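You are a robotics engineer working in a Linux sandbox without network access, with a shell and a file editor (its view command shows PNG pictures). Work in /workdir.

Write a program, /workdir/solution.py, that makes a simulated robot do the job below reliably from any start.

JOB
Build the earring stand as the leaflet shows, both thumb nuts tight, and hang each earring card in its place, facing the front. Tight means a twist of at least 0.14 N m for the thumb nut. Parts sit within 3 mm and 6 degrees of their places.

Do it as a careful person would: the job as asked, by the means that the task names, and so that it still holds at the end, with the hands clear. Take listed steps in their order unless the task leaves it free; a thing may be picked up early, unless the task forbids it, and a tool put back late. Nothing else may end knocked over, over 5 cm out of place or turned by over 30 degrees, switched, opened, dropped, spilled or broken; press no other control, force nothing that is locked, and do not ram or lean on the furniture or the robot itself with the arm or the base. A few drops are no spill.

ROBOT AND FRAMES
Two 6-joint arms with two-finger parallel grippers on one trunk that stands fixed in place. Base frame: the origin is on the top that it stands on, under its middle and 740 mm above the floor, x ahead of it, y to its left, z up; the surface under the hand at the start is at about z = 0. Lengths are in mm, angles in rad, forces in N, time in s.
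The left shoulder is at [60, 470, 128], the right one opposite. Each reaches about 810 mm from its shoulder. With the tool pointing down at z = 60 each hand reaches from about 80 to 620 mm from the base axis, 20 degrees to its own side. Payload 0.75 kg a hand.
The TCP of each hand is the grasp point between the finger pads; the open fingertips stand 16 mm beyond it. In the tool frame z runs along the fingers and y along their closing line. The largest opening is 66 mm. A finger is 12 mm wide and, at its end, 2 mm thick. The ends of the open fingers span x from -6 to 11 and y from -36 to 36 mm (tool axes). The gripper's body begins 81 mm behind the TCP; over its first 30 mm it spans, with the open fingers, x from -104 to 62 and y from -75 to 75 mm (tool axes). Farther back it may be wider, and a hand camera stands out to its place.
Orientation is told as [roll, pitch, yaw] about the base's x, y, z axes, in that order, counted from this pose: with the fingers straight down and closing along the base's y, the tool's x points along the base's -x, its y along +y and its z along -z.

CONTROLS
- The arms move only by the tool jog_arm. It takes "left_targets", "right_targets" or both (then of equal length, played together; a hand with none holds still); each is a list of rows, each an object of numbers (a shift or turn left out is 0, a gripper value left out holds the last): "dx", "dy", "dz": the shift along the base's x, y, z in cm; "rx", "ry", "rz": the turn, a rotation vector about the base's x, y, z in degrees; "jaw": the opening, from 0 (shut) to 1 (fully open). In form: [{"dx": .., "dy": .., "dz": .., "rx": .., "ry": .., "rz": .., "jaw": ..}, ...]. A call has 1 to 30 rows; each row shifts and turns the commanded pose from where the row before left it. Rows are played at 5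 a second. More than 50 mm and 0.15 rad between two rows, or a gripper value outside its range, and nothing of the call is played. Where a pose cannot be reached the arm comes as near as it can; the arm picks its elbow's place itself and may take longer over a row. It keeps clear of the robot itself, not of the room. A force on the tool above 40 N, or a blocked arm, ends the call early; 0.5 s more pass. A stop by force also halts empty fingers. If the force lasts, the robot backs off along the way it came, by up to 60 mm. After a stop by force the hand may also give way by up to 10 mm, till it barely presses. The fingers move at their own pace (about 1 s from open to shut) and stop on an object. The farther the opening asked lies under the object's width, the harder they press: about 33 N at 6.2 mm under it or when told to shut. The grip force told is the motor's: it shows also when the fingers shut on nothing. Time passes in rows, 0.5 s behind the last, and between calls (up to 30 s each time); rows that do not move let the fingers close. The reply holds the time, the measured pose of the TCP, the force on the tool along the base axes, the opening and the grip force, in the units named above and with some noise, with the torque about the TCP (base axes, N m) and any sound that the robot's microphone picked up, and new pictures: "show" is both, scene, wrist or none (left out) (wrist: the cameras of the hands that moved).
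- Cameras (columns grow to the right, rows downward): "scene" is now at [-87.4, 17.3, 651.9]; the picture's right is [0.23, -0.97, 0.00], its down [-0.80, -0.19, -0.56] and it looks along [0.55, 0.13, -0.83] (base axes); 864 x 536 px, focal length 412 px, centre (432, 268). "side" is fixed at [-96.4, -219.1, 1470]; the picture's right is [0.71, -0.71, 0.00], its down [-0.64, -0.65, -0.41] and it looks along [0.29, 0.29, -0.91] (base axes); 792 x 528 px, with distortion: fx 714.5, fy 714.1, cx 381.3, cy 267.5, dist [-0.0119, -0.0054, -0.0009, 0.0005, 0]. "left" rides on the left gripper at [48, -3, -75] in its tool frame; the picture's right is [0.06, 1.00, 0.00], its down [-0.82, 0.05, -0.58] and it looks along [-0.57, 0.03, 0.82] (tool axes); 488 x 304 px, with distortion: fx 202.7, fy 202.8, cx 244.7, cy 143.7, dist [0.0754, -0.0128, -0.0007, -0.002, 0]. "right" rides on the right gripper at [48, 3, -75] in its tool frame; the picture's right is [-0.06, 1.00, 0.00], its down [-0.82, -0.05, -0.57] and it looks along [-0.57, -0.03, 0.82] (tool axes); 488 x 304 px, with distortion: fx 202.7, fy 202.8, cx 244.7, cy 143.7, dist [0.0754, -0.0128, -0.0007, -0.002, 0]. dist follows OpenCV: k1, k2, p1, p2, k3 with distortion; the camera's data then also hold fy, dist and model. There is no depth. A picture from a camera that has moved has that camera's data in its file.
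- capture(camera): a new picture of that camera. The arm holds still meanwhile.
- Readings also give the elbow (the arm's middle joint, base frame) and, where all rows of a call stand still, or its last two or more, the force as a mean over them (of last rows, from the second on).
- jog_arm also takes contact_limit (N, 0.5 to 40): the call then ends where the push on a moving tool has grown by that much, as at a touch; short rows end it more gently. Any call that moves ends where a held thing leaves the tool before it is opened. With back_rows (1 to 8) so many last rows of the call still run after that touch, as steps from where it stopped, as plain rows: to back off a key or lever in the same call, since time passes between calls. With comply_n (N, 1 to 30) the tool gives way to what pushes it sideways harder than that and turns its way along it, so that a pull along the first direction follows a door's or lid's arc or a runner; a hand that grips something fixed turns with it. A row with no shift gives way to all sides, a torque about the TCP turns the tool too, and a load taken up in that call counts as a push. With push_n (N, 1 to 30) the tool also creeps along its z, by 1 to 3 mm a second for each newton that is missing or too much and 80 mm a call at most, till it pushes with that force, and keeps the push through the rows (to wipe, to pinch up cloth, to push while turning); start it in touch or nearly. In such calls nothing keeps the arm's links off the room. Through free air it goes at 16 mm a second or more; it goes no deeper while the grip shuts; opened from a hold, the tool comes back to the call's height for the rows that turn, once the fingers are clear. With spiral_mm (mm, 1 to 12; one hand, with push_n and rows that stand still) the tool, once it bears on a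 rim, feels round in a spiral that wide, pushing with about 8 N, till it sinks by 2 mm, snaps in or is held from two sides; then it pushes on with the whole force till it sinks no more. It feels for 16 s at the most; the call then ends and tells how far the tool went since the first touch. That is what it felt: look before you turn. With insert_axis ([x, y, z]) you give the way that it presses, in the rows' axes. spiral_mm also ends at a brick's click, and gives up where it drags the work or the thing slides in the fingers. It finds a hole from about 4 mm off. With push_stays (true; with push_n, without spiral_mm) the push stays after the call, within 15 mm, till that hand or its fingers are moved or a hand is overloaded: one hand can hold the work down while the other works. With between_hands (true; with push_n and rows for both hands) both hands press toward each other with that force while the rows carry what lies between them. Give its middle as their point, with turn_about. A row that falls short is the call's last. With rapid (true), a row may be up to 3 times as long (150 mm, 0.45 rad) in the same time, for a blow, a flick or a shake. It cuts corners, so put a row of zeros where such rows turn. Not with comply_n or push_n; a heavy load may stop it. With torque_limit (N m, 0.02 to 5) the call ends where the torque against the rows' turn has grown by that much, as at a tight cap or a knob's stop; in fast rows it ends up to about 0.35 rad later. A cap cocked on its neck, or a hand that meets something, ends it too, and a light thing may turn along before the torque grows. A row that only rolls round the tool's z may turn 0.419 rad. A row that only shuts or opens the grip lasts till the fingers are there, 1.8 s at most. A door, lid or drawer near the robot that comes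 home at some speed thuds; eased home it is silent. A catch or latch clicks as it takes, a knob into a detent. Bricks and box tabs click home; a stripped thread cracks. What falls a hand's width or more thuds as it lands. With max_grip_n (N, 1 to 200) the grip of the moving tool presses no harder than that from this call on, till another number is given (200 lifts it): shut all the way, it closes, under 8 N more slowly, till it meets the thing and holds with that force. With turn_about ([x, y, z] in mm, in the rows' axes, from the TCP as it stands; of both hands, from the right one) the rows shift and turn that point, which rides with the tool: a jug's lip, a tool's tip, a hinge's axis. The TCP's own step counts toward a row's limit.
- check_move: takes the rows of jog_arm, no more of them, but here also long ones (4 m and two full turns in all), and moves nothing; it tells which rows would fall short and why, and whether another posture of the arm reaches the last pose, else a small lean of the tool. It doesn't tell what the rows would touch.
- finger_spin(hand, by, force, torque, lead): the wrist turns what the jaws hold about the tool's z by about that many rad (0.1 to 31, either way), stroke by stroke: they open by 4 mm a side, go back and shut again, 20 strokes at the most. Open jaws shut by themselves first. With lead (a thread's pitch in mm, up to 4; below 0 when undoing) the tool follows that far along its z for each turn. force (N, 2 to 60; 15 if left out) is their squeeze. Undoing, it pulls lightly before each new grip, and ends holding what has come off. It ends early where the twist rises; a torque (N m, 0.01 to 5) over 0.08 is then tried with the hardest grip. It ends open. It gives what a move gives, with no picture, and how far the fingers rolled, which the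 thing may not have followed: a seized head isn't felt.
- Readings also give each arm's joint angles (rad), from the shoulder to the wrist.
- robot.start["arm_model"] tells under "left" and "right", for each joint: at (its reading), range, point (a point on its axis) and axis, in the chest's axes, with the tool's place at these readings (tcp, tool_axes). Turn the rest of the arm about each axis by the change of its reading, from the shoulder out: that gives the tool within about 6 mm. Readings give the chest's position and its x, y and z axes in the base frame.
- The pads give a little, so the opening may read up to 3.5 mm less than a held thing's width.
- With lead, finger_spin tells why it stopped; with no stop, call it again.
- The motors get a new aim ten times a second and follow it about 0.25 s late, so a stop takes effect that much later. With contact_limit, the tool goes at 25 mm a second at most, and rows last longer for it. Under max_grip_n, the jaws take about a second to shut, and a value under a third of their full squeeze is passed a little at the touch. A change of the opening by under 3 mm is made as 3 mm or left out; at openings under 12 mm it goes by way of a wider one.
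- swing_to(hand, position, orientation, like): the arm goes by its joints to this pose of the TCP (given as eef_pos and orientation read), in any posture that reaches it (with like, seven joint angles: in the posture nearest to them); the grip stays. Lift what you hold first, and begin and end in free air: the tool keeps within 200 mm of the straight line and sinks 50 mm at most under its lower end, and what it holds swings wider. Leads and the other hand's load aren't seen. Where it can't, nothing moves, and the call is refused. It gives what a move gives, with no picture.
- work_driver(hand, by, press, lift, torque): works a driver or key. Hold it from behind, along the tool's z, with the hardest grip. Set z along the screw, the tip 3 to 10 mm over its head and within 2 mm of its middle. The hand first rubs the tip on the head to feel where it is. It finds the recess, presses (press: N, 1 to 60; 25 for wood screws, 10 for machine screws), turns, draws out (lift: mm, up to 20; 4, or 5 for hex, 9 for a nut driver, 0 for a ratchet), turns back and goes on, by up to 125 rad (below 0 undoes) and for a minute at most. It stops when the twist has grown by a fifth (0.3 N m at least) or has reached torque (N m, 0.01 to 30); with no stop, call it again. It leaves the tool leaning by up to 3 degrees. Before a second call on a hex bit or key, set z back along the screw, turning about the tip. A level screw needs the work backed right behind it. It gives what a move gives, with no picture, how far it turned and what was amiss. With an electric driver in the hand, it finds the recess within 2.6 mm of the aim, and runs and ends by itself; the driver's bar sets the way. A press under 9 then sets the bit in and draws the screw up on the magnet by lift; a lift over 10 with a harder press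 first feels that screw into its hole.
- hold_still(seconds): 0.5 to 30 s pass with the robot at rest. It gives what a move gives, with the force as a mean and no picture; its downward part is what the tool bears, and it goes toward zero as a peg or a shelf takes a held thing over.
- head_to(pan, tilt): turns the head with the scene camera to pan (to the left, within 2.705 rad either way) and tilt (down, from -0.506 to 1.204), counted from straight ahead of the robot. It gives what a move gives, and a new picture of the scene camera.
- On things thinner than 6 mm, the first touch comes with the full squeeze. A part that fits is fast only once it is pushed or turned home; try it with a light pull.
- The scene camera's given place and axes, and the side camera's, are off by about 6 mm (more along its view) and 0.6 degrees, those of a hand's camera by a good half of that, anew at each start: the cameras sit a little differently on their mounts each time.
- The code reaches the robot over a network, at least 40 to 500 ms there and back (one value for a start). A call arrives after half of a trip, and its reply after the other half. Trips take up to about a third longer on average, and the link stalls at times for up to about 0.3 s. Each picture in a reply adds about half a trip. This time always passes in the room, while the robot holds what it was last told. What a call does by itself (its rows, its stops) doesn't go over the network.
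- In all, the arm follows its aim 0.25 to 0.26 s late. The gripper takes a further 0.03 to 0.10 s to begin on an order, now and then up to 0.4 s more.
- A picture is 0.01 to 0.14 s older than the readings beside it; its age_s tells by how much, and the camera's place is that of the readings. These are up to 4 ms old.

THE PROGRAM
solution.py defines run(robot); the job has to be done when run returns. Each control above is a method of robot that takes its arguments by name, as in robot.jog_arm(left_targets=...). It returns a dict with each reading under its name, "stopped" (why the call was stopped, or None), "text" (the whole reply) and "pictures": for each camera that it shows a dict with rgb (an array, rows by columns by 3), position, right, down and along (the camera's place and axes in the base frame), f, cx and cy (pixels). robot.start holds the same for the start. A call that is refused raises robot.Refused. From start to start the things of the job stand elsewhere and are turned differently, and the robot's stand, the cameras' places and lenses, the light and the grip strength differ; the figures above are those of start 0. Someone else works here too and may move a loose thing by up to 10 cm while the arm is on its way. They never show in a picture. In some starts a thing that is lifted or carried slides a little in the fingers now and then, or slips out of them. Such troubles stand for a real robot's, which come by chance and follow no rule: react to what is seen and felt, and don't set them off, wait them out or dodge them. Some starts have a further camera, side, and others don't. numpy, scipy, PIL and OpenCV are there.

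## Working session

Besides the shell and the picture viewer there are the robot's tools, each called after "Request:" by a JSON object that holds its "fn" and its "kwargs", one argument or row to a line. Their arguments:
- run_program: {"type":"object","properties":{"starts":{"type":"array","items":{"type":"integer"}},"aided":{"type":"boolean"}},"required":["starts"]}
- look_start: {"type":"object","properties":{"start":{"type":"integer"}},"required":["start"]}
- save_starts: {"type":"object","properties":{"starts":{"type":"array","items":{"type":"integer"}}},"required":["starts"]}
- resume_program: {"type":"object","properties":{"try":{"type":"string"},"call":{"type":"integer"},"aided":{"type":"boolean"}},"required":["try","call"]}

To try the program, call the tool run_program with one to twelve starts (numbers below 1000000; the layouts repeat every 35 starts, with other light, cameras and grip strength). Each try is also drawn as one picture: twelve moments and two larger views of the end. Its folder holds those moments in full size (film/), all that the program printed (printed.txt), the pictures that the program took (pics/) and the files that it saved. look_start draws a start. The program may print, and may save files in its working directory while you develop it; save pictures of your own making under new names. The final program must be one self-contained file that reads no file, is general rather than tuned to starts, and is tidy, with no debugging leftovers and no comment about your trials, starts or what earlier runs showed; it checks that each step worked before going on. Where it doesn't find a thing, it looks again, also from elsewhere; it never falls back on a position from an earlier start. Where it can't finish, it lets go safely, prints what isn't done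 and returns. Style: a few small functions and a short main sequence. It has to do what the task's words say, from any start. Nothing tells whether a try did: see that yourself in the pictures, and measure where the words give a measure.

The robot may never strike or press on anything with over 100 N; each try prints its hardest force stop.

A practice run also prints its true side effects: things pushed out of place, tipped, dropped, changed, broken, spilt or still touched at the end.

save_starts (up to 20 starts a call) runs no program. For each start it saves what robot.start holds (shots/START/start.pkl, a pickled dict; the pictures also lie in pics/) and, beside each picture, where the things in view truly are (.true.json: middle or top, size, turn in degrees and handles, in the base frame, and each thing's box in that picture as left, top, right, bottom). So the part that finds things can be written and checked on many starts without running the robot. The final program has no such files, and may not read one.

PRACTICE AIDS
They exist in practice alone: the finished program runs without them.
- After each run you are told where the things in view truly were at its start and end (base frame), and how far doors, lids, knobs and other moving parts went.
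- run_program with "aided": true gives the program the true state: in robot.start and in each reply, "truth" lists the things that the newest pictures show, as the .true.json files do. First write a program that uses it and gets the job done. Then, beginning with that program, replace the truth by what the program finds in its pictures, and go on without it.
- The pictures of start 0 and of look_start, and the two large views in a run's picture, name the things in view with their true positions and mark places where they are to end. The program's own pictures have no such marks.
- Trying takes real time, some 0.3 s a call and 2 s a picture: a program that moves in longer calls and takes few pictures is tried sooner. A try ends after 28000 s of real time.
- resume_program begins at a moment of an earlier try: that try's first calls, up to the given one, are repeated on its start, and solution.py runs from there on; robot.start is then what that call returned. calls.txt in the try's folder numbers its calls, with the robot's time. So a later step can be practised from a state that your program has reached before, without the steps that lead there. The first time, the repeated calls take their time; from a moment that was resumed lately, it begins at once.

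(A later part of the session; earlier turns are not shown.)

```bash
cd /workdir; cat src/a_geom.py src/b_parts.py src/c_view.py
```

```text
import cv2
import numpy as np
from numpy.linalg import inv, norm
from scipy.spatial.transform import Rotation


# ---------------------------------------------------------------- poses (4x4, mm)

def pose(at=(0, 0, 0), rpy=(0, 0, 0)):
    m = np.eye(4)
    m[:3, :3] = Rotation.from_euler("xyz", rpy, degrees=True).as_matrix()
    m[:3, 3] = at
    return m


def from_vec(v):
    m = np.eye(4)
    m[:3, :3] = Rotation.from_rotvec(v[3:]).as_matrix()
    m[:3, 3] = v[:3]
    return m


def to_vec(m):
    return np.r_[m[:3, 3], Rotation.from_matrix(m[:3, :3]).as_rotvec()]


def place(m, points):
    return np.asarray(points, float) @ m[:3, :3].T + m[:3, 3]


def adjoint(m):
    """Carries a small motion (shift, turn) from the frame m into its parent frame."""
    r = m[:3, :3]
    return np.block([[r, np.cross(m[:3, 3], r.T).T], [np.zeros((3, 3)), r]])


def spread(mm, deg):
    """Covariance of a small motion with these standard deviations."""
    return np.diag(np.r_[np.broadcast_to(mm, 3), np.radians(np.broadcast_to(deg, 3))] ** 2)


def moved(cov, m):
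    return adjoint(m) @ cov @ adjoint(m).T


def unit(v):
    return v / np.maximum(norm(v, axis=-1, keepdims=True), 1e-9)


# ---------------------------------------------------------------- shapes

class Shape:
    """Flat faces (corners, normal, colour) and edges (two ends, the normals of both sides)."""

    def __init__(self, faces=(), edges=()):
        self.faces, self.edges = list(faces), list(edges)

    def __add__(self, other):
        return Shape(self.faces + other.faces, self.edges + other.edges)

    def at(self, m):
        r = m[:3, :3]
        return Shape([(place(m, p), r @ n, c) for p, n, c in self.faces],
                     [np.r_[place(m, e[:2]), e[2:] @ r.T] for e in self.edges])


def loft(lower, upper, colour):
    """The solid between two flat outlines with matching corners."""
    a, b = np.array(lower, float), np.array(upper, float)
    up = unit(np.cross(a, np.roll(a, -1, 0)).sum(0))
    if up @ (b - a).sum(0) < 0:
        a, b, up = a[::-1], b[::-1], -up
    a2, b2 = np.roll(a, -1, 0), np.roll(b, -1, 0)
    out = unit(np.cross(b2 - a, b - a2))
    faces, edges = [(a, -up, colour), (b, up, colour)], []
    for i, n in enumerate(out):
        faces.append((np.array([a[i], a2[i], b2[i], b[i]]), n, colour))
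        edges += [np.array([a[i], a2[i], n, -up]), np.array([b[i], b2[i], n, up]),
                  np.array([a[i], b[i], n, out[i - 1]])]
    return Shape(faces, edges)


def plate(outline, axis, lo, hi, colour):
    return loft(np.insert(np.array(outline, float), axis, lo, 1),
                np.insert(np.array(outline, float), axis, hi, 1), colour)


def rectangle(x0, x1, y0, y1):
    return [(x0, y0), (x1, y0), (x1, y1), (x0, y1)]


def circle(x, y, r, n=16):
    t = np.arange(n) * 2 * np.pi / n
    return np.c_[x + r * np.cos(t), y + r * np.sin(t)]


def box(x0, x1, y0, y1, z0, z1, colour):
    return plate(rectangle(x0, x1, y0, y1), 2, z0, z1, colour)


def patch(outline, z, colour):
    """A hole or mark in a level face."""
    p, up = np.insert(np.array(outline, float), 2, z + 0.05, 1), np.array([0, 0, 1.])
    return Shape([(p, up, colour)], [np.array([a, b, up, 0 * up]) for a, b in zip(p, np.roll(p, -1, 0))])


# ---------------------------------------------------------------- the parts (mm)
# Stand frame: x to the right and y to the back as seen from the front, z up from the table.

NEAR = 12
TABLE, WALNUT, BIRCH, STEEL = (200, 170, 110), (100, 72, 62), (200, 165, 105), (150, 150, 150)
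HOLE, RUBBER, MASK, BRASS = (30, 22, 18), (35, 35, 35), (4, 4, 4), (200, 160, 50)
TOP, SIDE_X, STUD_Y, STUD_TOP, FOOT = 19, 85, -72, 35, 8
NOTCHES = [(-24, 62), (14, 90), (52, 118), (78, 146)]  # (y, height) on a side: three rails, the sign


def notch(at, level, half, depth, chamfer):
    c = np.sign(depth) * chamfer
    return [(at - half - chamfer, level), (at - half, level + c), (at - half, level + depth),
            (at + half, level + depth), (at + half, level + c), (at + half + chamfer, level)]


def base_shape():
    shape = box(-104, 104, -90, 90, 0, TOP, WALNUT)
    for x in (-SIDE_X, SIDE_X):
        shape += patch(rectangle(x - 3.45, x + 3.45, 23.5, 64.5), TOP, HOLE)
        shape += plate(circle(x, STUD_Y, 2.55), 2, TOP, STUD_TOP, STEEL)
    return shape


def side_shape():
    outline = [(-56, 0)]
    for y, z in NOTCHES:
        outline += [(y - 12 if z < 140 else 68, z), *notch(y, z, 1.87, -8, 0.8), (min(y + 12, 87), z)]
    outline += [(87, 0), (64, 0), (64, -10), (24, -10), (24, 0)]
    return (plate(outline, 0, -3, 3, BIRCH) + box(-11, 11, -83, -50, 0, FOOT, BIRCH)
            + patch(circle(0, STUD_Y, 3), FOOT, HOLE))


def bar_shape(height, colour):
    outline = [(-98, 0), *notch(-SIDE_X, 0, 3.5, 6, 2.3), *notch(SIDE_X, 0, 3.5, 6, 2.3), (98, 0)]
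    return plate(outline + [(98, height), (-98, height)], 1, -1.5, 1.5, colour)


def rack_shape():
    shape = box(-56, 128, -108, 92, 0, 16, BIRCH)
    for y in (-66, 50):
        for x0, x1 in ((26, 34), (38, 60), (64, 86), (90, 112), (116, 124)):
            shape += box(x0, x1, y - 4, y + 4, 16, 29.5, BIRCH)
    return shape


def fingers(width, colour=MASK):
    """Both fingers in the tool frame: all of them as a mask, or their tapered ends to be fitted."""
    rings = [(-0.9, 9.1, 0.07, 1.3, 15.3), (-17.4, 18.7, 4.7, 22.4, -32), (-26, 27, 7, 28, -56), (-22, 22, 5, 28, -80)]
    shape = Shape()
    for sign in (-1, 1):
        ends = [[(x, sign * (y + width / 2), r[4]) for x, y in rectangle(*r[:4])] for r in rings]
        for lower, upper in zip(ends, ends[1:] if colour == MASK else ends[1:2]):
            shape += loft(lower, upper, colour)
    shape.edges = [e for e in shape.edges if e[:2, 2].max() > 0
                   and not any(p[0] > 15 and abs(p[1]) < width / 2 + 10 for p in e[:2])]
    return shape


BASE, SIDE, RACK = base_shape(), side_shape(), rack_shape()
RAIL, SIGN = bar_shape(20, BIRCH), bar_shape(46, WALNUT)


# ---------------------------------------------------------------- pictures

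class View:
    """A picture without lens distortion, in which shapes can be drawn and fitted."""

    def __init__(self, picture):
        self.focal = np.array([picture["f"], picture.get("fy", picture["f"])])
        self.centre = np.array([picture["cx"], picture["cy"]])
        k = np.diag([*self.focal, 1.])
        k[:2, 2] = self.centre
        self.size = np.array(picture["rgb"].shape[1::-1])
        maps = cv2.initUndistortRectifyMap(k, np.array(picture.get("dist", np.zeros(5)), float), None, k,
                                           tuple(self.size), cv2.CV_32FC1)
        self.rgb = cv2.remap(picture["rgb"], *maps, cv2.INTER_CUBIC, borderMode=cv2.BORDER_REPLICATE)
        self.valid = ((maps[0] > 2) & (maps[0] < self.size[0] - 3) & (maps[1] > 2) & (maps[1] < self.size[1] - 3))
        self.log = np.log(self.rgb.astype(np.float32) + 18)
        u, _, v = np.linalg.svd(np.c_[picture["right"], picture["down"], picture["along"]])
        self.pose = np.eye(4)
        self.pose[:3, :3], self.pose[:3, 3] = u @ v, picture["position"]

    def pixels(self, points):
        return points[..., :2] / np.maximum(points[..., 2:], 1e-3) * self.focal + self.centre

    def rays(self, uv):
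        xy = (np.asarray(uv, float) - self.centre) / self.focal
        return np.concatenate([xy, np.ones_like(xy[..., :1])], -1)

    def sample(self, image, uv):
        uv = uv.astype(np.float32)
        return cv2.remap(image, uv[..., 0], uv[..., 1], cv2.INTER_LINEAR, borderMode=cv2.BORDER_REPLICATE)

    def lookup(self, image, uv):
        u, v = np.moveaxis(np.clip(np.rint(uv), 0, self.size - 1).astype(int), -1, 0)
        return image[v, u]

    def draw(self, bodies):
        """For (shape, pose in the camera frame) pairs: the face seen in each pixel, and for each
        face its body, its plane (dotted with a ray it gives 1 / depth) and its expected log colour."""
        w, h = self.size
        face, near = np.zeros((h, w), int), np.zeros((h, w), np.float32)
        body, planes, colours = [-1], [np.zeros(3)], [TABLE]
        xs, ys = (np.arange(w) - self.centre[0]) / self.focal[0], (np.arange(h) - self.centre[1]) / self.focal[1]
        for k, (shape, m) in enumerate(bodies):
            for corners, normal, colour in shape.faces:
                n = m[:3, :3] @ normal
                corners = place(m, corners)
                offset = n @ corners[0]
                if offset > -1e-3 or corners[:, 2].max() < NEAR:
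                    continue
                uv = self.pixels(clip_near(corners))
                (x0, y0), (x1, y1) = np.clip([uv.min(0), uv.max(0) + 2], 0, self.size).astype(int)
                if x1 <= x0 or y1 <= y0:
                    continue
                inside = np.zeros((y1 - y0, x1 - x0), np.uint8)
                cv2.fillPoly(inside, [np.rint((uv - (x0, y0)) * 16).astype(np.int32)], 1, shift=4)
                plane = n / offset
                here = plane[0] * xs[x0:x1] + plane[1] * ys[y0:y1, None] + plane[2]
                here = np.minimum(here, 1 / max(corners[:, 2].min(), NEAR))
                front = (inside > 0) & (here > near[y0:y1, x0:x1])
                near[y0:y1, x0:x1][front], face[y0:y1, x0:x1][front] = here[front], len(body)
                body.append(k)
                planes.append(plane)
                colours.append(np.array(colour) * (0.62 + 0.38 * (self.pose[2, :3] @ n)))
        return face, np.array(body), np.array(planes), np.log(np.array(colours) + 18)

    def edge_points(self, shape, m, drawing, step=5.):
        """Points on the shape's visible edges, with their direction in the picture and expected contrast."""
        face, body, planes, colours = drawing
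        e = np.array(shape.edges)
        eye = inv(m)[:3, 3] - e[:, 0]
        front = np.einsum("eij,ej->ei", e[:, 2:], eye) > 0
        crease = (e[:, 2] * e[:, 3]).sum(1) < 0.87
        e = e[front.any(1) & (crease | ~front.all(1))]
        count = np.ceil(norm(e[:, 1] - e[:, 0], axis=1) / 0.5).astype(int)
        which = np.repeat(np.arange(len(e)), count)
        share = np.concatenate([(np.arange(n) + 0.5) / n for n in count])[:, None]
        along = e[which, 1] - e[which, 0]
        points = e[which, 0] + share * along
        q = place(m, points)
        uv = self.pixels(q)
        run = self.pixels(place(m, points + along / count[which, None])) - uv
        seen = (q[:, 2] > NEAR) & self.lookup(self.valid, uv)
        length = np.cumsum(norm(run, axis=1) * seen) // step
        keep = np.flatnonzero(seen & (np.diff(length, prepend=0) > 0))
        points, q, uv, tangent = points[keep], q[keep], uv[keep], unit(run[keep])
        normal = tangent[:, ::-1] * (-1, 1)
        sides = [self.lookup(face, uv + s * 1.6 * normal) for s in (-1, 1)]
        hidden = (planes[self.lookup(face, uv)] * q).sum(1) > 1.02
        hidden &= np.any([(planes[s] * q).sum(1) > 1.02 for s in sides], 0)
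        alike = (norm(planes[sides[0]] - planes[sides[1]], axis=1) < 1e-6) & (
            colours[sides[0]] == colours[sides[1]]).all(1)
        masked = cv2.dilate((colours[:, 0] < np.log(MASK[0] + 18.5))[face].astype(np.uint8), np.ones((7, 7)))
        ok = ~hidden & ~alike & (self.lookup(masked, uv) == 0)
        return points[ok], normal[ok], (colours[sides[1]] - colours[sides[0]])[ok]

    def edge_strength(self, uv, normal, contrast, reach):
        """Across each point, in half pixels: how strongly the picture steps as expected (0 to 1)."""
        across = np.arange(-2 * reach - 1, 2 * reach + 2)[None, :, None] / 2 * normal[:, None]
        tangent = normal[:, None, ::-1] * (1, -1)
        strip = np.mean([self.sample(self.log, uv[:, None] + across + t * tangent) for t in range(-2, 3)], 0)
        step = strip[:, 2:] - strip[:, :-2]
        size = norm(step, axis=2)
        agree = np.einsum("nkc,nc->nk", step, unit(contrast)) / np.maximum(size, 1e-6)
        sure = np.clip(norm(contrast, axis=1, keepdims=True) / 0.5 - 0.3, 0, 0.8)
        size = size * np.where(agree > -0.2, 1, 1 - sure)
        left, mid, right = size[:, :-2], size[:, 1:-1], size[:, 2:]
        peak = np.pad((mid >= left) & (mid > right), ((0, 0), (1, 1)))
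        fine = np.pad(0.5 * (left - right) / np.minimum(left - 2 * mid + right, -1e-6), ((0, 0), (1, 1)))
        strength = peak * size ** 2 / (size ** 2 + 0.07 ** 2) * np.where(agree > -0.2, 1, 1 - sure)
        return strength, (np.arange(size.shape[1]) + np.clip(fine, -1, 1)) / 2 - reach

    def slopes(self, m, points, normal):
        """Pixels that each point moves across its edge for a small motion of its body."""
        q = place(m, points)
        g = normal * self.focal / q[:, 2:]
        g = np.c_[g, -(g * q[:, :2]).sum(1) / q[:, 2]] @ m[:3, :3]
        return np.c_[g, np.cross(points, g)]


def clip_near(corners):
    if corners[:, 2].min() >= NEAR:
        return corners
    out = []
    for a, b in zip(corners, np.roll(corners, -1, 0)):
        if a[2] >= NEAR:
            out.append(a)
        if (a[2] >= NEAR) != (b[2] >= NEAR):
            out.append(a + (b - a) * (NEAR - a[2]) / (b[2] - a[2]))
    return np.array(out)


def best_motion(strength, where, slopes, cov, offset, search):
    """The small motion that brings most points onto edges; with search, sought over the whole of cov."""
    reach = (strength.shape[1] - 1) / 4
    rows, weight = np.arange(len(slopes)), inv(cov)

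    def polish(x, widths):
        for width in widths:
            fit = strength * np.exp(-0.5 * ((where - (slopes @ x)[:, None]) / width) ** 2)
            k = fit.argmax(1)
            w = fit[rows, k] / (fit[rows, k] + 0.2) * 0.6 / width ** 2
            information = slopes.T @ (slopes * w[:, None])
            x = np.linalg.solve(information + weight, slopes.T @ (w * where[rows, k]) - weight @ offset)
        return fit[rows, k].sum() - (x + offset) @ weight @ (x + offset), x, information, fit[rows, k]

    starts = [np.zeros(6)]
    if search:
        rng, root, grid = np.random.default_rng(0), np.linalg.cholesky(cov), np.arange(strength.shape[1]) / 2
        tries = rng.normal(size=(3000, 6)) * 1.2
        for width, scatter in ((3., 0.4), (1.8, 0.15), (1.2, 0.)):
            kernel = np.exp(-0.5 * ((grid[:, None] - grid) / width) ** 2)
            soft = np.pad(np.tanh(strength @ kernel), ((0, 0), (1, 1))).astype(np.float32)
            soft[:, 1:-1] -= 0.5 * soft[:, 1:-1].mean(1, keepdims=True)
            k = np.clip(np.rint(((tries @ root.T - offset) @ slopes.T + reach) * 2) + 1, 0, soft.shape[1] - 1)
            best = tries[np.argsort((tries ** 2).sum(1) - soft[rows, k.astype(int)].sum(1))[:30]]
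            tries = np.repeat(best, 60, 0) + rng.normal(size=(1800, 6)) * scatter
        starts += list(best[::2] @ root.T - offset)
    return max((polish(x, (2, 1.5, 1, 1, 0.8, 0.8)) for x in starts), key=lambda result: result[0])[1:]


class Fit:
    """Moves a shape from its guessed pose in the camera frame onto the edges in a view.
    cov is the doubt of the guess, in the shape's frame; others are bodies that may hide it."""

    def __init__(self, view, shape, guess, cov, others=(), search=True):
        self.pose, self.cov, self.information = guess, cov, np.zeros((6, 6))
        self.count, self.share = 0, 0.
        for wide in (search, False, False):
            if wide or self.count == 0 or norm(slopes @ x) > 0.7 * np.sqrt(self.count):
                drawing = view.draw([(shape, self.pose), *others])
                points, normal, contrast = view.edge_points(shape, self.pose, drawing)
            self.count = len(points)
            if self.count < 8:
                self.share = 0.
                return
            slopes = view.slopes(self.pose, points, normal)
            doubt = np.sqrt(((slopes @ cov) * slopes).sum(1))
            reach = int(np.clip(3 * np.percentile(doubt, 90), 5, 45)) if wide else 5
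            strength, where = view.edge_strength(view.pixels(place(self.pose, points)), normal, contrast, reach)
            x, self.information, match = best_motion(strength, where, slopes, cov,
                                                     to_vec(inv(guess) @ self.pose), wide)
            self.pose = self.pose @ from_vec(x)
        self.points, self.match, self.share = points, match, match.mean()
        self.cov = inv(self.information + inv(cov))
```

```bash
cd /workdir; cat src/d_arm.py src/e_world.py; cat dev.py devrun.py geo.py exlib.py mont.py
```

```text
# ---------------------------------------------------------------- the arm

DOWN = np.diag([-1., 1, -1, 1])
CAMERA = pose((48, -3, -75)) @ from_vec(np.r_[0, 0, 0, np.radians([-28.06, -26.44, 83.61])])
JOINTS = [0, 1, 3, 4, 5, 6]


class Arm:
    """Moves an arm along paths of joint angles, leading each joint by the lag that its friction causes."""

    def __init__(self, robot, hand):
        self.robot, self.hand = robot, hand
        model = robot.start["arm_model"][hand]
        chest = np.array(robot.start["chest position"])
        self.zero, self.range = np.array(model["at"])[JOINTS], np.array(model["range"])[JOINTS]
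        self.axes, self.points = unit(np.array(model["axis"])[JOINTS]), np.array(model["point"])[JOINTS] + chest
        self.home = pose(model["tcp"] + chest)
        self.home[:3, :3] = Rotation.from_matrix(np.array(model["tool_axes"]).T).as_matrix()
        self.band, self.lead = np.radians([0.28, 0.45, 0.42, 0.12, 0.1, 0.3]), np.zeros(6)
        self.read(robot.start)

    def chain(self, q):
        """The tool's pose at these joint angles, and how it shifts and turns with each of them."""
        r, t, axes, points = np.eye(3), np.zeros(3), [], []
        for a, p, turn in zip(self.axes, self.points, Rotation.from_rotvec(self.axes * (q - self.zero)[:, None]).as_matrix()):
            axes.append(r @ a)
            points.append(r @ p + t)
            r, t = r @ turn, t + r @ (p - turn @ p)
        m = np.eye(4)
        m[:3, :3], m[:3, 3] = r @ self.home[:3, :3], r @ self.home[:3, 3] + t
        return m, np.c_[np.cross(axes, m[:3, 3] - np.array(points)), axes].T

    def solve(self, target, q):
        for _ in range(40):
            m, jacobian = self.chain(q)
            step = np.linalg.solve(jacobian, difference(target, m))
            q = q + step * min(1, 0.4 / max(abs(step).max(), 1e-9))
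            if abs(step).max() < 1e-3:
                return q
        raise Trouble("a pose is out of the arm's reach")

    def read(self, reply):
        self.reply = reply
        tool = pose(reply[self.hand + "_eef_pos"], np.degrees(reply[self.hand + "_orientation"])) @ DOWN
        self.q = self.solve(tool, np.array(reply[self.hand + "_joint angles"])[JOINTS])
        self.width = reply[self.hand + "_grip_width"]

    def line(self, start, target, speed):
        """Joint angles, row by row, that take the tool straight to the target, easing in and out."""
        here = self.chain(start)[0]
        end = self.solve(target, np.r_[start[:5], start[5] + turn_about_z(inv(here) @ target)])
        end[5] = (end[5] + np.pi) % (2 * np.pi) - np.pi
        length = max(norm(target[:3, 3] - here[:3, 3]) / speed, abs(end - start).max() / 0.1)
        count = int(np.ceil(length + min(length, 2)))
        pace = np.minimum(np.minimum(np.arange(count) + 1, count - np.arange(count)), 3)
        path = []
        for s in np.cumsum(pace) / pace.sum():
            q = start + s * (end - start)
            m = self.chain(q)[0]
            m[:3, 3] = here[:3, 3] + s * (target[:3, 3] - here[:3, 3])
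            path.append(self.solve(m, q))
        return path

    def follow(self, path, jaw=None, pressing=False, **options):
        """Plays a path. When pressing, the aim stays beyond where the tool was stopped."""
        rows, last, lead = [], self.q, self.lead
        aim, first = self.chain(last + lead)[0], lead
        for q in path:
            moving = abs(q - last) > 2e-4
            lead, last = np.where(moving, np.sign(q - last) * self.band, lead), np.where(moving, q, last)
            step = difference(self.chain(last + lead)[0], aim)
            aim = self.chain(last + lead)[0]
            parts = int(max(norm(step[:3]) / 48, norm(step[3:]) / 0.145)) + 1
            values = np.r_[step[:3] / 10, np.degrees(step[3:])] / parts
            rows += [dict(zip(("dx", "dy", "dz", "rx", "ry", "rz"), values.tolist())) for _ in range(parts)]
        rows += [{}]
        if jaw is not None:
            rows[0]["jaw"] = float(np.clip(jaw / 66, 0, 1))
        for k in range(0, len(rows), 30):
            self.read(self.robot.jog_arm(**{self.hand + "_targets": rows[k:k + 30]}, **options))
            if self.reply["stopped"]:
                self.lead = np.zeros(6)
                return
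        self.lead = lead + last - self.q
        if not pressing:
            self.lead = np.clip(self.lead, -self.band, self.band)

    def grip(self, width, **options):
        self.read(self.robot.jog_arm(**{self.hand + "_targets": [{"jaw": float(np.clip(width / 66, 0, 1))}, {}]}, **options))


def difference(a, b):
    """The shift and the turn, along the base's axes, that take pose b to pose a."""
    return np.r_[a[:3, 3] - b[:3, 3], Rotation.from_matrix(a[:3, :3] @ b[:3, :3].T).as_rotvec()]


def turn_about_z(m):
    return np.arctan2(m[1, 0], m[0, 0])


class Trouble(Exception):
    """A step did not work."""


# ---------------------------------------------------------------- where things are

class World:
    """A Kalman filter over the errors of the arm's readings, the hand camera's mount and the places of
    the three things that lie flat on the table. Every fit in a hand picture refines all of them."""

    OFFSET, FLEX, PLAY, MOUNT = slice(0, 6), slice(6, 8), slice(8, 14), slice(14, 20)
    FLAT = {"stand": slice(20, 23), "rack": slice(23, 26), "tray": slice(26, 29)}
    PLAY_SIZE = np.radians([0.15, 0.15, 0.2, 0.6, 0.35, 0.15])

    def __init__(self, arm):
        self.arm, self.x, self.seen_at = arm, np.zeros(29), arm.q
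        self.cov = np.diag(np.r_[np.radians([1.5, 1.5, 2, 2, 3, 3, 1, 1]), self.PLAY_SIZE,
                                 [3] * 3, np.radians([0.5] * 3), [1] * 9] ** 2)

    def put(self, name, m, mm, deg):
        s = self.FLAT[name]
        self.x[s] = m[0, 3], m[1, 3], turn_about_z(m)
        self.cov[s], self.cov[:, s] = 0, 0
        self.loosen(name, mm, deg)

    def loosen(self, name, mm, deg):
        self.cov[self.FLAT[name], self.FLAT[name]] += np.diag([mm, mm, np.radians(deg)]) ** 2

    def error(self, q, x):
        flex = np.r_[0, x[self.FLEX] * (np.sin(q[1]), np.sin(q[1] + q[2]) - 1), 0, 0, 0]
        return x[self.OFFSET] + x[self.PLAY] + flex

    def where(self, name="tool", x=None):
        x = self.x if x is None else x
        if name in self.FLAT:
            v = x[self.FLAT[name]]
            return from_vec([v[0], v[1], 0, 0, 0, v[2]])
        tool = self.arm.chain(self.arm.q + self.error(self.arm.q, x))[0]
        return tool if name == "tool" else tool @ from_vec(x[self.MOUNT]) @ CAMERA

    def seen(self, name, x=None):
        return inv(self.where("camera", x)) @ self.where(name, x)

    def as_read(self, tool):
        """What the readings say when the tool truly is at this pose."""
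        here = self.arm.chain(self.arm.q)[0]
        q = self.arm.solve(tool, np.r_[self.arm.q[:5], self.arm.q[5] + turn_about_z(inv(here) @ tool)])
        return self.arm.chain(q - self.error(q - self.error(q, self.x), self.x))[0]

    def forget_play(self):
        keep = np.ones(len(self.x))
        keep[self.PLAY] = 0.97 * np.exp(-abs(self.arm.q - self.seen_at).max() / 0.4)
        self.x, self.cov, self.seen_at = self.x * keep, self.cov * np.outer(keep, keep), self.arm.q
        self.cov[self.PLAY, self.PLAY] += np.diag((1 - keep[self.PLAY] ** 2) * self.PLAY_SIZE ** 2)

    def doubt(self, name):
        guess = self.seen(name)
        h = np.array([to_vec(inv(guess) @ self.seen(name, self.x + d)) for d in np.eye(len(self.x)) * 1e-5]).T * 1e5
        return guess, h, h @ self.cov @ h.T + spread(0.1, 0.04)

    def observe(self, view, name, shape, others, least=0.5):
        guess, h, cov = self.doubt(name)
        fit = Fit(view, shape, guess, cov, others)
        if fit.share >= least:
            gain = self.cov @ h.T @ inv(cov)
            self.x = self.x + gain @ to_vec(inv(guess) @ fit.pose)
            self.cov = self.cov - gain @ (cov - fit.cov) @ gain.T
        return fit


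import glob,pickle,sys,os,time
for _f in sorted(glob.glob('/workdir/src/[a-z]_*.py')): exec(compile(open(_f).read(),_f,'exec'))
from geo import save,tile,grid,lgd,tool,Cam,rectify
def overlay(v,bodies,s=2,crop=None,fits=(),rot=True,gain=1.3):
    im=cv2.resize(np.clip(v.rgb*gain,0,255).astype(np.uint8),None,fx=s,fy=s,interpolation=cv2.INTER_CUBIC)
    d=v.draw(bodies)
    cols=[(0,255,255),(255,0,255),(255,255,255),(255,255,0)]
    for k,(sh,m) in enumerate(bodies):
        if not sh.edges: continue
        if sh.faces and tuple(sh.faces[0][2])==MASK:
            mk=cv2.resize((d[1][d[0]]==k).astype(np.uint8),None,fx=s,fy=s,interpolation=0); im[(mk>0)&(cv2.erode(mk,np.ones((3,3)))==0)]=(255,128,0); continue
        p,n,c=v.edge_points(sh,m,d,step=2.5 if s<4 else 1.5)
        for u in v.pixels(place(m,p)):
            x,y=np.rint((u+.5)*s-.5).astype(int)
            if 0<=x<im.shape[1] and 0<=y<im.shape[0]: im[y,x]=cols[k%4]
    for f in fits:
        if f.share>0:
            for u,q in zip(v.pixels(place(f.pose,f.points)),f.match):
                if q<.25: cv2.circle(im,tuple(np.rint((u+.5)*s-.5).astype(int).tolist()),1,(255,0,0),-1)
    if rot and v.size[0]==488: im=im[::-1,::-1]
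    if crop: im=im[crop[1]*s:crop[3]*s,crop[0]*s:crop[2]*s]
    return im
def locate(shape,points):
    e=np.array(shape.edges);a=e[:,0];d=e[:,1]-a
    t=np.clip(((points[:,None]-a)*d).sum(2)/np.maximum((d*d).sum(1),1e-9),0,1)
    k=norm(points[:,None]-a-t[...,None]*d,axis=2).argmin(1)
    return k,t[np.arange(len(k)),k][:,None]
def bundle(build,par,sig,items,iters=(3,2,2,1.5,1,1,.8,.8),psig=(5,2)):
    """items: list of [view,pose,others]; par dict; sig dict of free params"""
    par=dict(par);p0=dict(par);names=list(sig);n=len(names);g0=[it[1].copy() for it in items]
    for width in iters:
        sh=build(**par);E=np.array(sh.edges)
        dE=[(np.array(build(**{**par,k:par[k]+.01}).edges)-E)/.01 for k in names]
        H=np.zeros((n+6*len(items),)*2);b=np.zeros(len(H));info=[]
        for j,(v,m,oth) in enumerate(items):
            P,N,C=v.edge_points(sh,m,v.draw([(sh,m),*oth]),step=3)
            k,t=locate(sh,P);S=v.slopes(m,P,N)
            J=np.c_[np.array([((d[k,0]*(1-t)+d[k,1]*t)*S[:,:3]).sum(1) for d in dE]).T.reshape(len(P),n),S]
            st,wh=v.edge_strength(v.pixels(place(m,P)),N,C,8)
            fit=st*np.exp(-.5*(wh/width)**2);kk=fit.argmax(1);rr=np.arange(len(P));w=fit[rr,kk]/(fit[rr,kk]+.2)*4
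            idx=np.r_[:n,n+6*j:n+6*j+6];H[np.ix_(idx,idx)]+=J.T@(J*w[:,None]);b[idx]+=J.T@(w*wh[rr,kk])
            W=inv(spread(*psig));H[n+6*j:n+6*j+6,n+6*j:n+6*j+6]+=W;b[n+6*j:n+6*j+6]-=W@to_vec(inv(g0[j])@m)
            info.append((round(float(fit[rr,kk].mean()),2),round(float(np.sqrt((w*wh[rr,kk]**2).sum()/w.sum())),2)))
        for i,k in enumerate(names): H[i,i]+=1/sig[k]**2;b[i]-=(par[k]-p0[k])/sig[k]**2
        x=np.linalg.solve(H,b)
        for i,k in enumerate(names): par[k]+=x[i]
        for j,it in enumerate(items): it[1]=it[1]@from_vec(x[n+6*j:n+6*j+6])
    sd=np.sqrt(np.diag(inv(H)))
    print(' '.join('%s=%.2f(%.2f)'%(k,par[k],sd[i]) for i,k in enumerate(names)));print(info)
    return par
import pickle,sys,os,traceback
class Rec:
    "records every reply (without pixels) for offline replay"
    def __init__(s,rb):
        s.rb=rb;s.Refused=rb.Refused;s.start=rb.start;s.f=open('rec.pkl','wb');s.n=0;s.put('start',{},rb.start)
    def put(s,name,kw,r):
        import cv2
        r=dict(r);r['pictures']={c:{**p,'rgb':cv2.imencode('.png',p['rgb'])[1]} for c,p in r.get('pictures',{}).items()}
        pickle.dump((name,kw,r),s.f);s.f.flush()
    def __getattr__(s,name):
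        def call(**kw):
            r=getattr(s.rb,name)(**kw);s.n+=1;s.put(name,kw,r);return r
        return call
def load(d):
    import cv2
    out=[];f=open(d+'/rec.pkl','rb')
    while True:
        try: n,kw,r=pickle.load(f)
        except EOFError: return out
        for p in r['pictures'].values(): p['rgb']=cv2.imdecode(p['rgb'],1)
        r['call']=n;r['kw']=kw;out.append(r)
import numpy as np, cv2, pickle
from scipy.spatial.transform import Rotation as Rot
from scipy.optimize import least_squares
np.set_printoptions(precision=2,suppress=True,linewidth=170)
inv=np.linalg.inv
def T(p=(0,0,0),r=(0,0,0)):
    M=np.eye(4);M[:3,:3]=Rot.from_euler('xyz',r,degrees=True).as_matrix();M[:3,3]=p;return M
def ex(v):
    M=np.eye(4);M[:3,:3]=Rot.from_rotvec(v[3:6]).as_matrix();M[:3,3]=v[:3];return M
def lg(M): return np.r_[M[:3,3],Rot.from_matrix(M[:3,:3]).as_rotvec()]
def lgd(M): v=lg(M); v[3:]=np.degrees(v[3:]); return v
def ap(M,P): return np.asarray(P,float)@M[:3,:3].T+M[:3,3]
DOWN=np.diag([-1.,1,-1,1])
def tool(r,h='left'): return T(r[h+'_eef_pos'],np.degrees(r[h+'_orientation']))@DOWN
class Cam:
    def __init__(s,p):
        s.rgb=p['rgb'];s.f=p['f'];s.fy=p.get('fy',s.f);s.c=np.array([p['cx'],p['cy']]);s.d=np.array(p.get('dist',np.zeros(5)),float)
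        M=np.eye(4);u,_,v=np.linalg.svd(np.c_[p['right'],p['down'],p['along']]);M[:3,:3]=u@v;M[:3,3]=p['position'];s.M=M;s.M0=M.copy()
        s.K=np.array([[s.f,0,s.c[0]],[0,s.fy,s.c[1]],[0,0,1]])
    def pc(s,Q):
        z=np.maximum(Q[...,2],1e-3);x=Q[...,0]/z;y=Q[...,1]/z;r=np.minimum(x*x+y*y,3.);k1,k2,p1,p2,k3=s.d
        g=1+r*(k1+r*(k2+r*k3))
        return np.stack([(x*g+2*p1*x*y+p2*(r+2*x*x))*s.f+s.c[0],(y*g+p1*(r+2*y*y)+2*p2*x*y)*s.fy+s.c[1]],-1)
    def proj(s,P,M=None): return s.pc(ap(inv(s.M if M is None else M),P))
    def ray(s,uv):
        x=cv2.undistortPoints(np.array(uv,float).reshape(-1,1,2),s.K,s.d).reshape(-1,2)
        return np.c_[x,np.ones(len(x))]@s.M[:3,:3].T
    def hit(s,uv,p,n):
        d=s.ray(uv);o=s.M[:3,3];return o+d*(np.dot(np.array(p)-o,n)/(d@n))[:,None]
def rectify(c,O,ux,uy,w,h,s):
    X,Y=np.meshgrid(np.arange(int(w*s))/s,np.arange(int(h*s))/s)
    uv=c.proj(np.array(O)+X[...,None]*np.array(ux)+Y[...,None]*np.array(uy)).astype(np.float32)
    return cv2.remap(c.rgb,uv[...,0],uv[...,1],cv2.INTER_CUBIC)
def save(im,f='/workdir/v/a.png'): cv2.imwrite(f,np.ascontiguousarray(im[...,::-1]))
def tile(ims,cols):
    h=max(i.shape[0] for i in ims);w=max(i.shape[1] for i in ims)
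    W=np.zeros((h*((len(ims)+cols-1)//cols),w*cols,3),np.uint8)
    for k,i in enumerate(ims): W[h*(k//cols):h*(k//cols)+i.shape[0],w*(k%cols):w*(k%cols)+i.shape[1]]=i
    return W
def grid(im,x0,y0,s,step=10,sy=1):
    im=im.copy()
    for x in np.arange(np.ceil(x0/step)*step,x0+im.shape[1]/s,step):
        u=int(round((x-x0)*s)); im[::4,min(u,im.shape[1]-1)]=(0,255,255); cv2.putText(im,'%d'%x,(u+1,10),0,0.35,(255,0,255))
    for k in np.arange(np.ceil(sy*y0/step)*step,sy*y0+im.shape[0]/s,step):
        u=int(round((k-sy*y0)*s)); im[min(u,im.shape[0]-1),::4]=(0,255,255); cv2.putText(im,'%d'%(k*sy),(1,u-1),0,0.35,(255,0,255))
    return im
import numpy as np, pickle, os, time, sys
sys.path.insert(0,'/workdir')
from geo import *
LOG=[]
def rows(dp,dr,jaw=None,step=35,astep=0.12):
    n=int(max(1,np.ceil(np.linalg.norm(dp)/step),np.ceil(np.linalg.norm(dr)/astep)))
    d=np.r_[dp/10,np.degrees(dr)]/n
    row=dict(zip(['dx','dy','dz','rx','ry','rz'],map(float,d)))
    if jaw is not None: row['jaw']=jaw
    return [dict(row) for _ in range(n)]
class A:
    def __init__(s,robot,h): s.rb=robot;s.h=h;s.r=robot.start;s.c=tool(s.r,h)
    def go(s,p,rpy=None,show='wrist',jaw=None,tag='',still=3,**kw):
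        M=p if rpy is None else T(p,rpy)@DOWN
        rw=rows(M[:3,3]-s.c[:3,3],Rot.from_matrix(M[:3,:3]@s.c[:3,:3].T).as_rotvec(),jaw)
        while rw:
            last=len(rw)<=24
            s.r=s.rb.jog_arm(**{s.h+'_targets':rw[:24]+([{}]*still if last else [])},**({'show':show} if last and show else {}),**kw)
            rw=rw[24:]
        s.c=M;Q=tool(s.r,s.h)
        print(len(LOG),tag,s.h,M[:3,3],'err',Q[:3,3]-M[:3,3],lgd(Q@inv(M))[3:],s.r[s.h+'_force'],s.r[s.h+'_grip_width'],s.r['stopped'])
        s.r['cmd']=M;s.r['tag']=tag;LOG.append(s.r);return s.r
def aim(target,dist,az,el,off=20):
    "tool pose: camera at dist from target, looking along azimuth az, el below horizontal"
    R=(T((0,0,0),(0,0,az))@T((0,0,0),(0,-(90-off-el),0))@DOWN)
    d=np.array([np.cos(np.radians(az))*np.cos(np.radians(el)),np.sin(np.radians(az))*np.cos(np.radians(el)),-np.sin(np.radians(el))])
    R[:3,3]=np.array(target)-d*dist-R[:3,:3]@[48,0,-75];return R
def done(): pickle.dump(LOG,open('log.pkl','wb'))
import sys
from PIL import Image, ImageDraw
def mont(files,cols=3,scale=1.0,out='/workdir/v/a.png',rot=True):
    ims=[]
    for f in files:
        im=Image.open(f).convert('RGB') if isinstance(f,str) else Image.fromarray(f)
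        if rot and im.size[0]/im.size[1]==488/304: im=im.rotate(180)
        im=im.resize((int(im.size[0]*scale),int(im.size[1]*scale)),Image.LANCZOS)
        if isinstance(f,str): ImageDraw.Draw(im).text((3,3),f.split('/')[-1],fill=(255,0,255))
        ims.append(im)
    w=max(i.size[0] for i in ims);h=max(i.size[1] for i in ims)
    W=Image.new('RGB',(w*cols,h*((len(ims)+cols-1)//cols)))
    for k,i in enumerate(ims): W.paste(i,(w*(k%cols),h*(k//cols)))
    W.save(out)
if __name__=='__main__':
    mont(sys.argv[3:],int(sys.argv[1]),float(sys.argv[2]))
```

```bash
cd /workdir; ls runs/006_start0 runs/006_start0/pics runs/006_start0/film; cat runs/006_start0/printed.txt | cut -c1-220
```

```text
runs/006_start0:
calls.txt
film
film.png
pics
printed.txt
rec.pkl
solution.py

runs/006_start0/film:
00_0s.png
01_6s.png
02_13s.png
03_20s.png
04_25s.png
05_31s.png
06_44s.png
07_49s.png
08_55s.png
09_62s.png
10_68s.png
11_72s.png

runs/006_start0/pics:
000_left.json
000_left.png
000_right.json
000_right.png
000_scene.json
000_scene.png
000_side.json
000_side.png
002_left.json
002_left.png
005_left.json
005_left.png
008_left.json
008_left.png
010_left.json
010_left.png
013_left.json
013_left.png
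015_left.json
015_left.png
021_left.json
021_left.png
026_left.json
026_left.png
028_left.json
028_left.png
031_left.json
031_left.png
033_left.json
033_left.png
035_left.json
035_left.png
038_right.json
038_right.png
040_right.json
040_right.png
041_right.json
041_right.png
043_left.json
043_left.png
048_left.json
048_left.png
051_left.json
051_left.png
055_left.json
055_left.png
1 go [326.71 212.   176.14] err [2.21 0.2  3.14] [-0.63 -0.4  -0.28] [-1.9, 2.1, -1.2] 65.9 
2     tool 110 0.89 [ 0. -0.  0.] [-0. -0. -0. -0. -0. -0. -0. -0. -0. -0. -0. -0. -0. -0.] [ 0.85 -1.34 -0.73]
2     stand 84 0.9 [ -2.68 -11.85   2.85] [ 1.45 -1.08  0.84  0.19 -3.14  4.48 -0.03 -0.    0.01 -0.01  0.01  0.02 -0.04  0.01] [ 0.84 -1.34 -0.73]
3 go [333.84 190.95 145.6 ] err [1.59 0.48 2.11] [-1.29  0.24  0.07] [-0.9, 1.5, -0.8] 35.1 
4     tool 98 0.9 [ 0.02  0.01 -0.16] [ 1.43 -1.05  0.84  0.23 -3.14  4.45 -0.03 -0.    0.   -0.    0.    0.   -0.    0.  ] [ 0.88 -1.32 -0.86]
4     stand 92 0.94 [ 0.46  0.5  -0.52] [ 1.43 -1.09  0.93  0.14 -3.23  4.43  0.08 -0.01 -0.    0.02  0.02 -0.09 -0.04 -0.  ] [ 0.88 -1.32 -0.86]
5 go [341.18 239.31 155.  ] err [1.88 2.48 3.91] [-0.81 -2.13 -0.08] [1.3, -1.0, -0.2] 65.9 
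6     stand 84 0.92 [0.07 0.9  0.93] [ 1.41 -1.23  1.01  0.08 -3.27  4.37  0.25  0.   -0.01 -0.06 -0.04 -0.12  0.1  -0.  ] [ 0.89 -1.33 -0.87]
7 go [337.26 446.99 236.85] err [ 0.62  3.2  -2.59] [-1.01  0.18  0.11] [-0.4, 0.1, -1.4] 65.9 
8     rack 702 0.68 [-3.35  3.6  -0.85] [ 0.98 -1.72  1.61  0.22 -3.5   4.07  0.53  0.09 -0.15 -0.03  0.12 -0.28  0.26  0.02] [ 0.89 -1.31 -0.89]
9 go [325.83 474.82 135.3 ] err [ 0.04 -0.64 -2.72] [-0.23  0.54 -0.46] [0.3, 0.3, 0.4] 21.8 
10     rack 572 0.79 [-0.95  2.27 -1.32] [ 0.73 -1.65  1.6   0.31 -3.45  3.76  0.18 -0.18 -0.21  0.03  0.2  -0.35  0.12 -0.07] [ 0.89 -1.29 -0.93]
11 go [326.07 474.25  90.3 ] err [ 0.36  0.2  -1.51] [ 0.23 -0.16 -0.04] [0.3, -0.4, 1.5] 21.8 
12     rack 631 0.78 [-0.17  0.55 -1.29] [ 0.69 -1.66  1.63  0.3  -3.51  3.71  0.16 -0.61 -0.18  0.09  0.25 -0.3  -0.16 -0.08] [ 0.89 -1.29 -0.93]
13 go [326.11 474.19  90.3 ] err [0.73 0.19 0.87] [0.27 0.1  0.05] [0.5, 0.2, 0.6] 21.8 
14 go [326.11 474.19  90.3 ] err [0.74 0.05 1.27] [-0.31 -0.01 -0.  ] [-1.9, -0.4, -0.2] 21.8 
15 go [326.11 474.19  90.3 ] err [-0.07  0.15  0.56] [-0.21 -0.01  0.09] [-2.1, 0.4, -0.2] 21.8 
16 go [326.11 474.19  65.3 ] err [-9.1  -0.59 -9.12] [-0.13  2.38  0.08] [-0.4, -0.2, 13.8] 21.8 
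17     rack 650 0.71 [ 0.01  0.55 -0.37] [ 0.68 -1.62  1.6   0.3  -3.49  3.71  0.18 -0.65 -0.19  0.12  0.21 -0.28 -0.16 -0.08] [ 0.89 -1.28 -0.92]
18 go [326.08 474.13  65.3 ] err [-10.19   0.49  -8.28] [ 0.21  2.76 -0.19] [-0.8, 0.7, 26.1] 21.8 
19 go [326.08 474.13  65.3 ] err [-9.59 -0.29 -8.35] [-0.06  2.65 -0.14] [-1.6, 0.8, 36.3] 21.8 
5.1 32.9
21     rack 623 0.69 [ 0.23  0.13 -0.43] [ 0.67 -1.59  1.57  0.3  -3.48  3.72  0.17 -0.66 -0.22  0.17  0.21 -0.24 -0.24 -0.1 ] [ 0.88 -1.28 -0.91]
22 go [326.03 474.08  90.3 ] err [ 4.73 -0.26  8.99] [-0.08 -1.34  0.12] [10.2, 0.7, 9.8] 5.1 
24 go [326.03 474.08 255.3 ] err [18.63  0.54 17.91] [ 0.32 -6.82 -0.21] [-1.0, 0.4, -3.1] 5.1 
26 go [300. 180. 260.] err [2.86 1.37 5.  ] [-0.93 -0.48 -0.07] [-1.7, 1.5, -2.5] 5.1 
28 go [300. 180. 260.] err [1.37 2.73 3.26] [-0.47 -0.12 -0.07] [-0.1, 0.0, -2.4] 5.1 
37 go [311.01 298.52 168.3 ] err [-0.46 -3.03 -2.26] [ 0.39 -0.06 -0.52] [1.7, -1.7, 0.2] 5.1 
38     stand 117 0.69 [-0.4  -0.55  0.18] [ 0.66 -1.59  1.56  0.34 -3.46  3.69  0.17 -0.67  0.03 -0.   -0.01  0.12  0.04 -0.02] [ 0.88 -1.28 -0.91]
39 go [310.96 298.51  98.3 ] err [ 0.7  -1.48 -3.11] [ 0.44  0.22 -0.15] [0.4, -0.9, 0.6] 5.1 
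40     stand 88 0.71 [ 0.06 -0.38  0.36] [ 0.71 -1.59  1.55  0.3  -3.45  3.72  0.19 -0.63  0.04 -0.03 -0.05  0.09  0.03  0.03] [ 0.88 -1.29 -0.91]
41 go [311.12 298.8   90.3 ] err [ 0.76 -2.06  0.29] [ 0.05 -0.06  0.35] [1.4, 0.0, 3.7] 5.1 
42 go [311.12 298.8   90.3 ] err [ 0.76 -1.96  0.38] [ 0.05 -0.05  0.46] [-0.3, 0.8, 3.1] 5.1 
43 go [311.12 298.8   90.3 ] err [0.81 0.07 0.39] [-0.27 -0.23  0.18] [-2.0, 2.7, 2.8] 5.1 
44     stand 86 0.64 [-0.17 -0.42 -0.04] [ 0.74 -1.55  1.51  0.28 -3.4   3.75  0.27 -0.63  0.1   0.01 -0.07  0.07  0.05  0.01] [ 0.88 -1.29 -0.91]
```

View /workdir/start0/pics/000_scene.png

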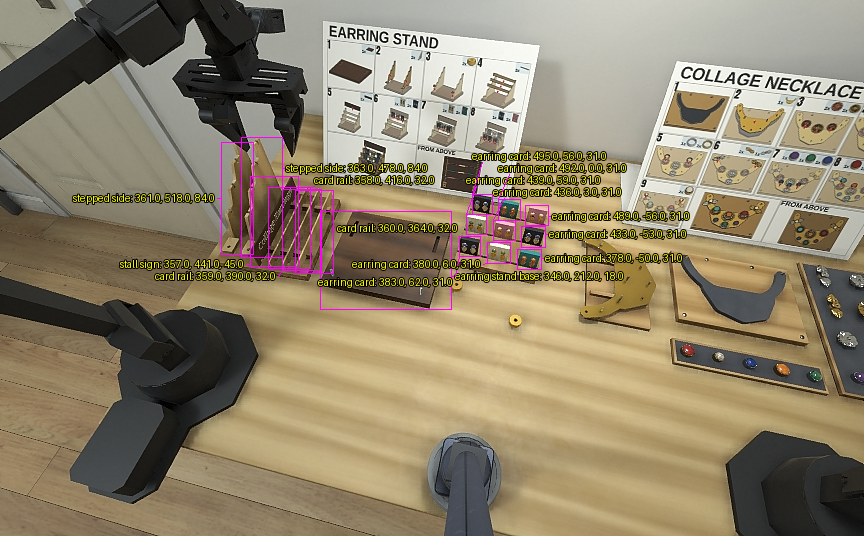

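```bash
cd /workdir; P=runs/006_start0/pics; python mont.py 3 1.2 $P/015_left.png $P/021_left.png $P/026_left.png $P/028_left.png $P/031_left.png $P/038_right.png $P/040_right.png $P/041_right.png $P/055_left.png && echo ok
```

```text
ok
```

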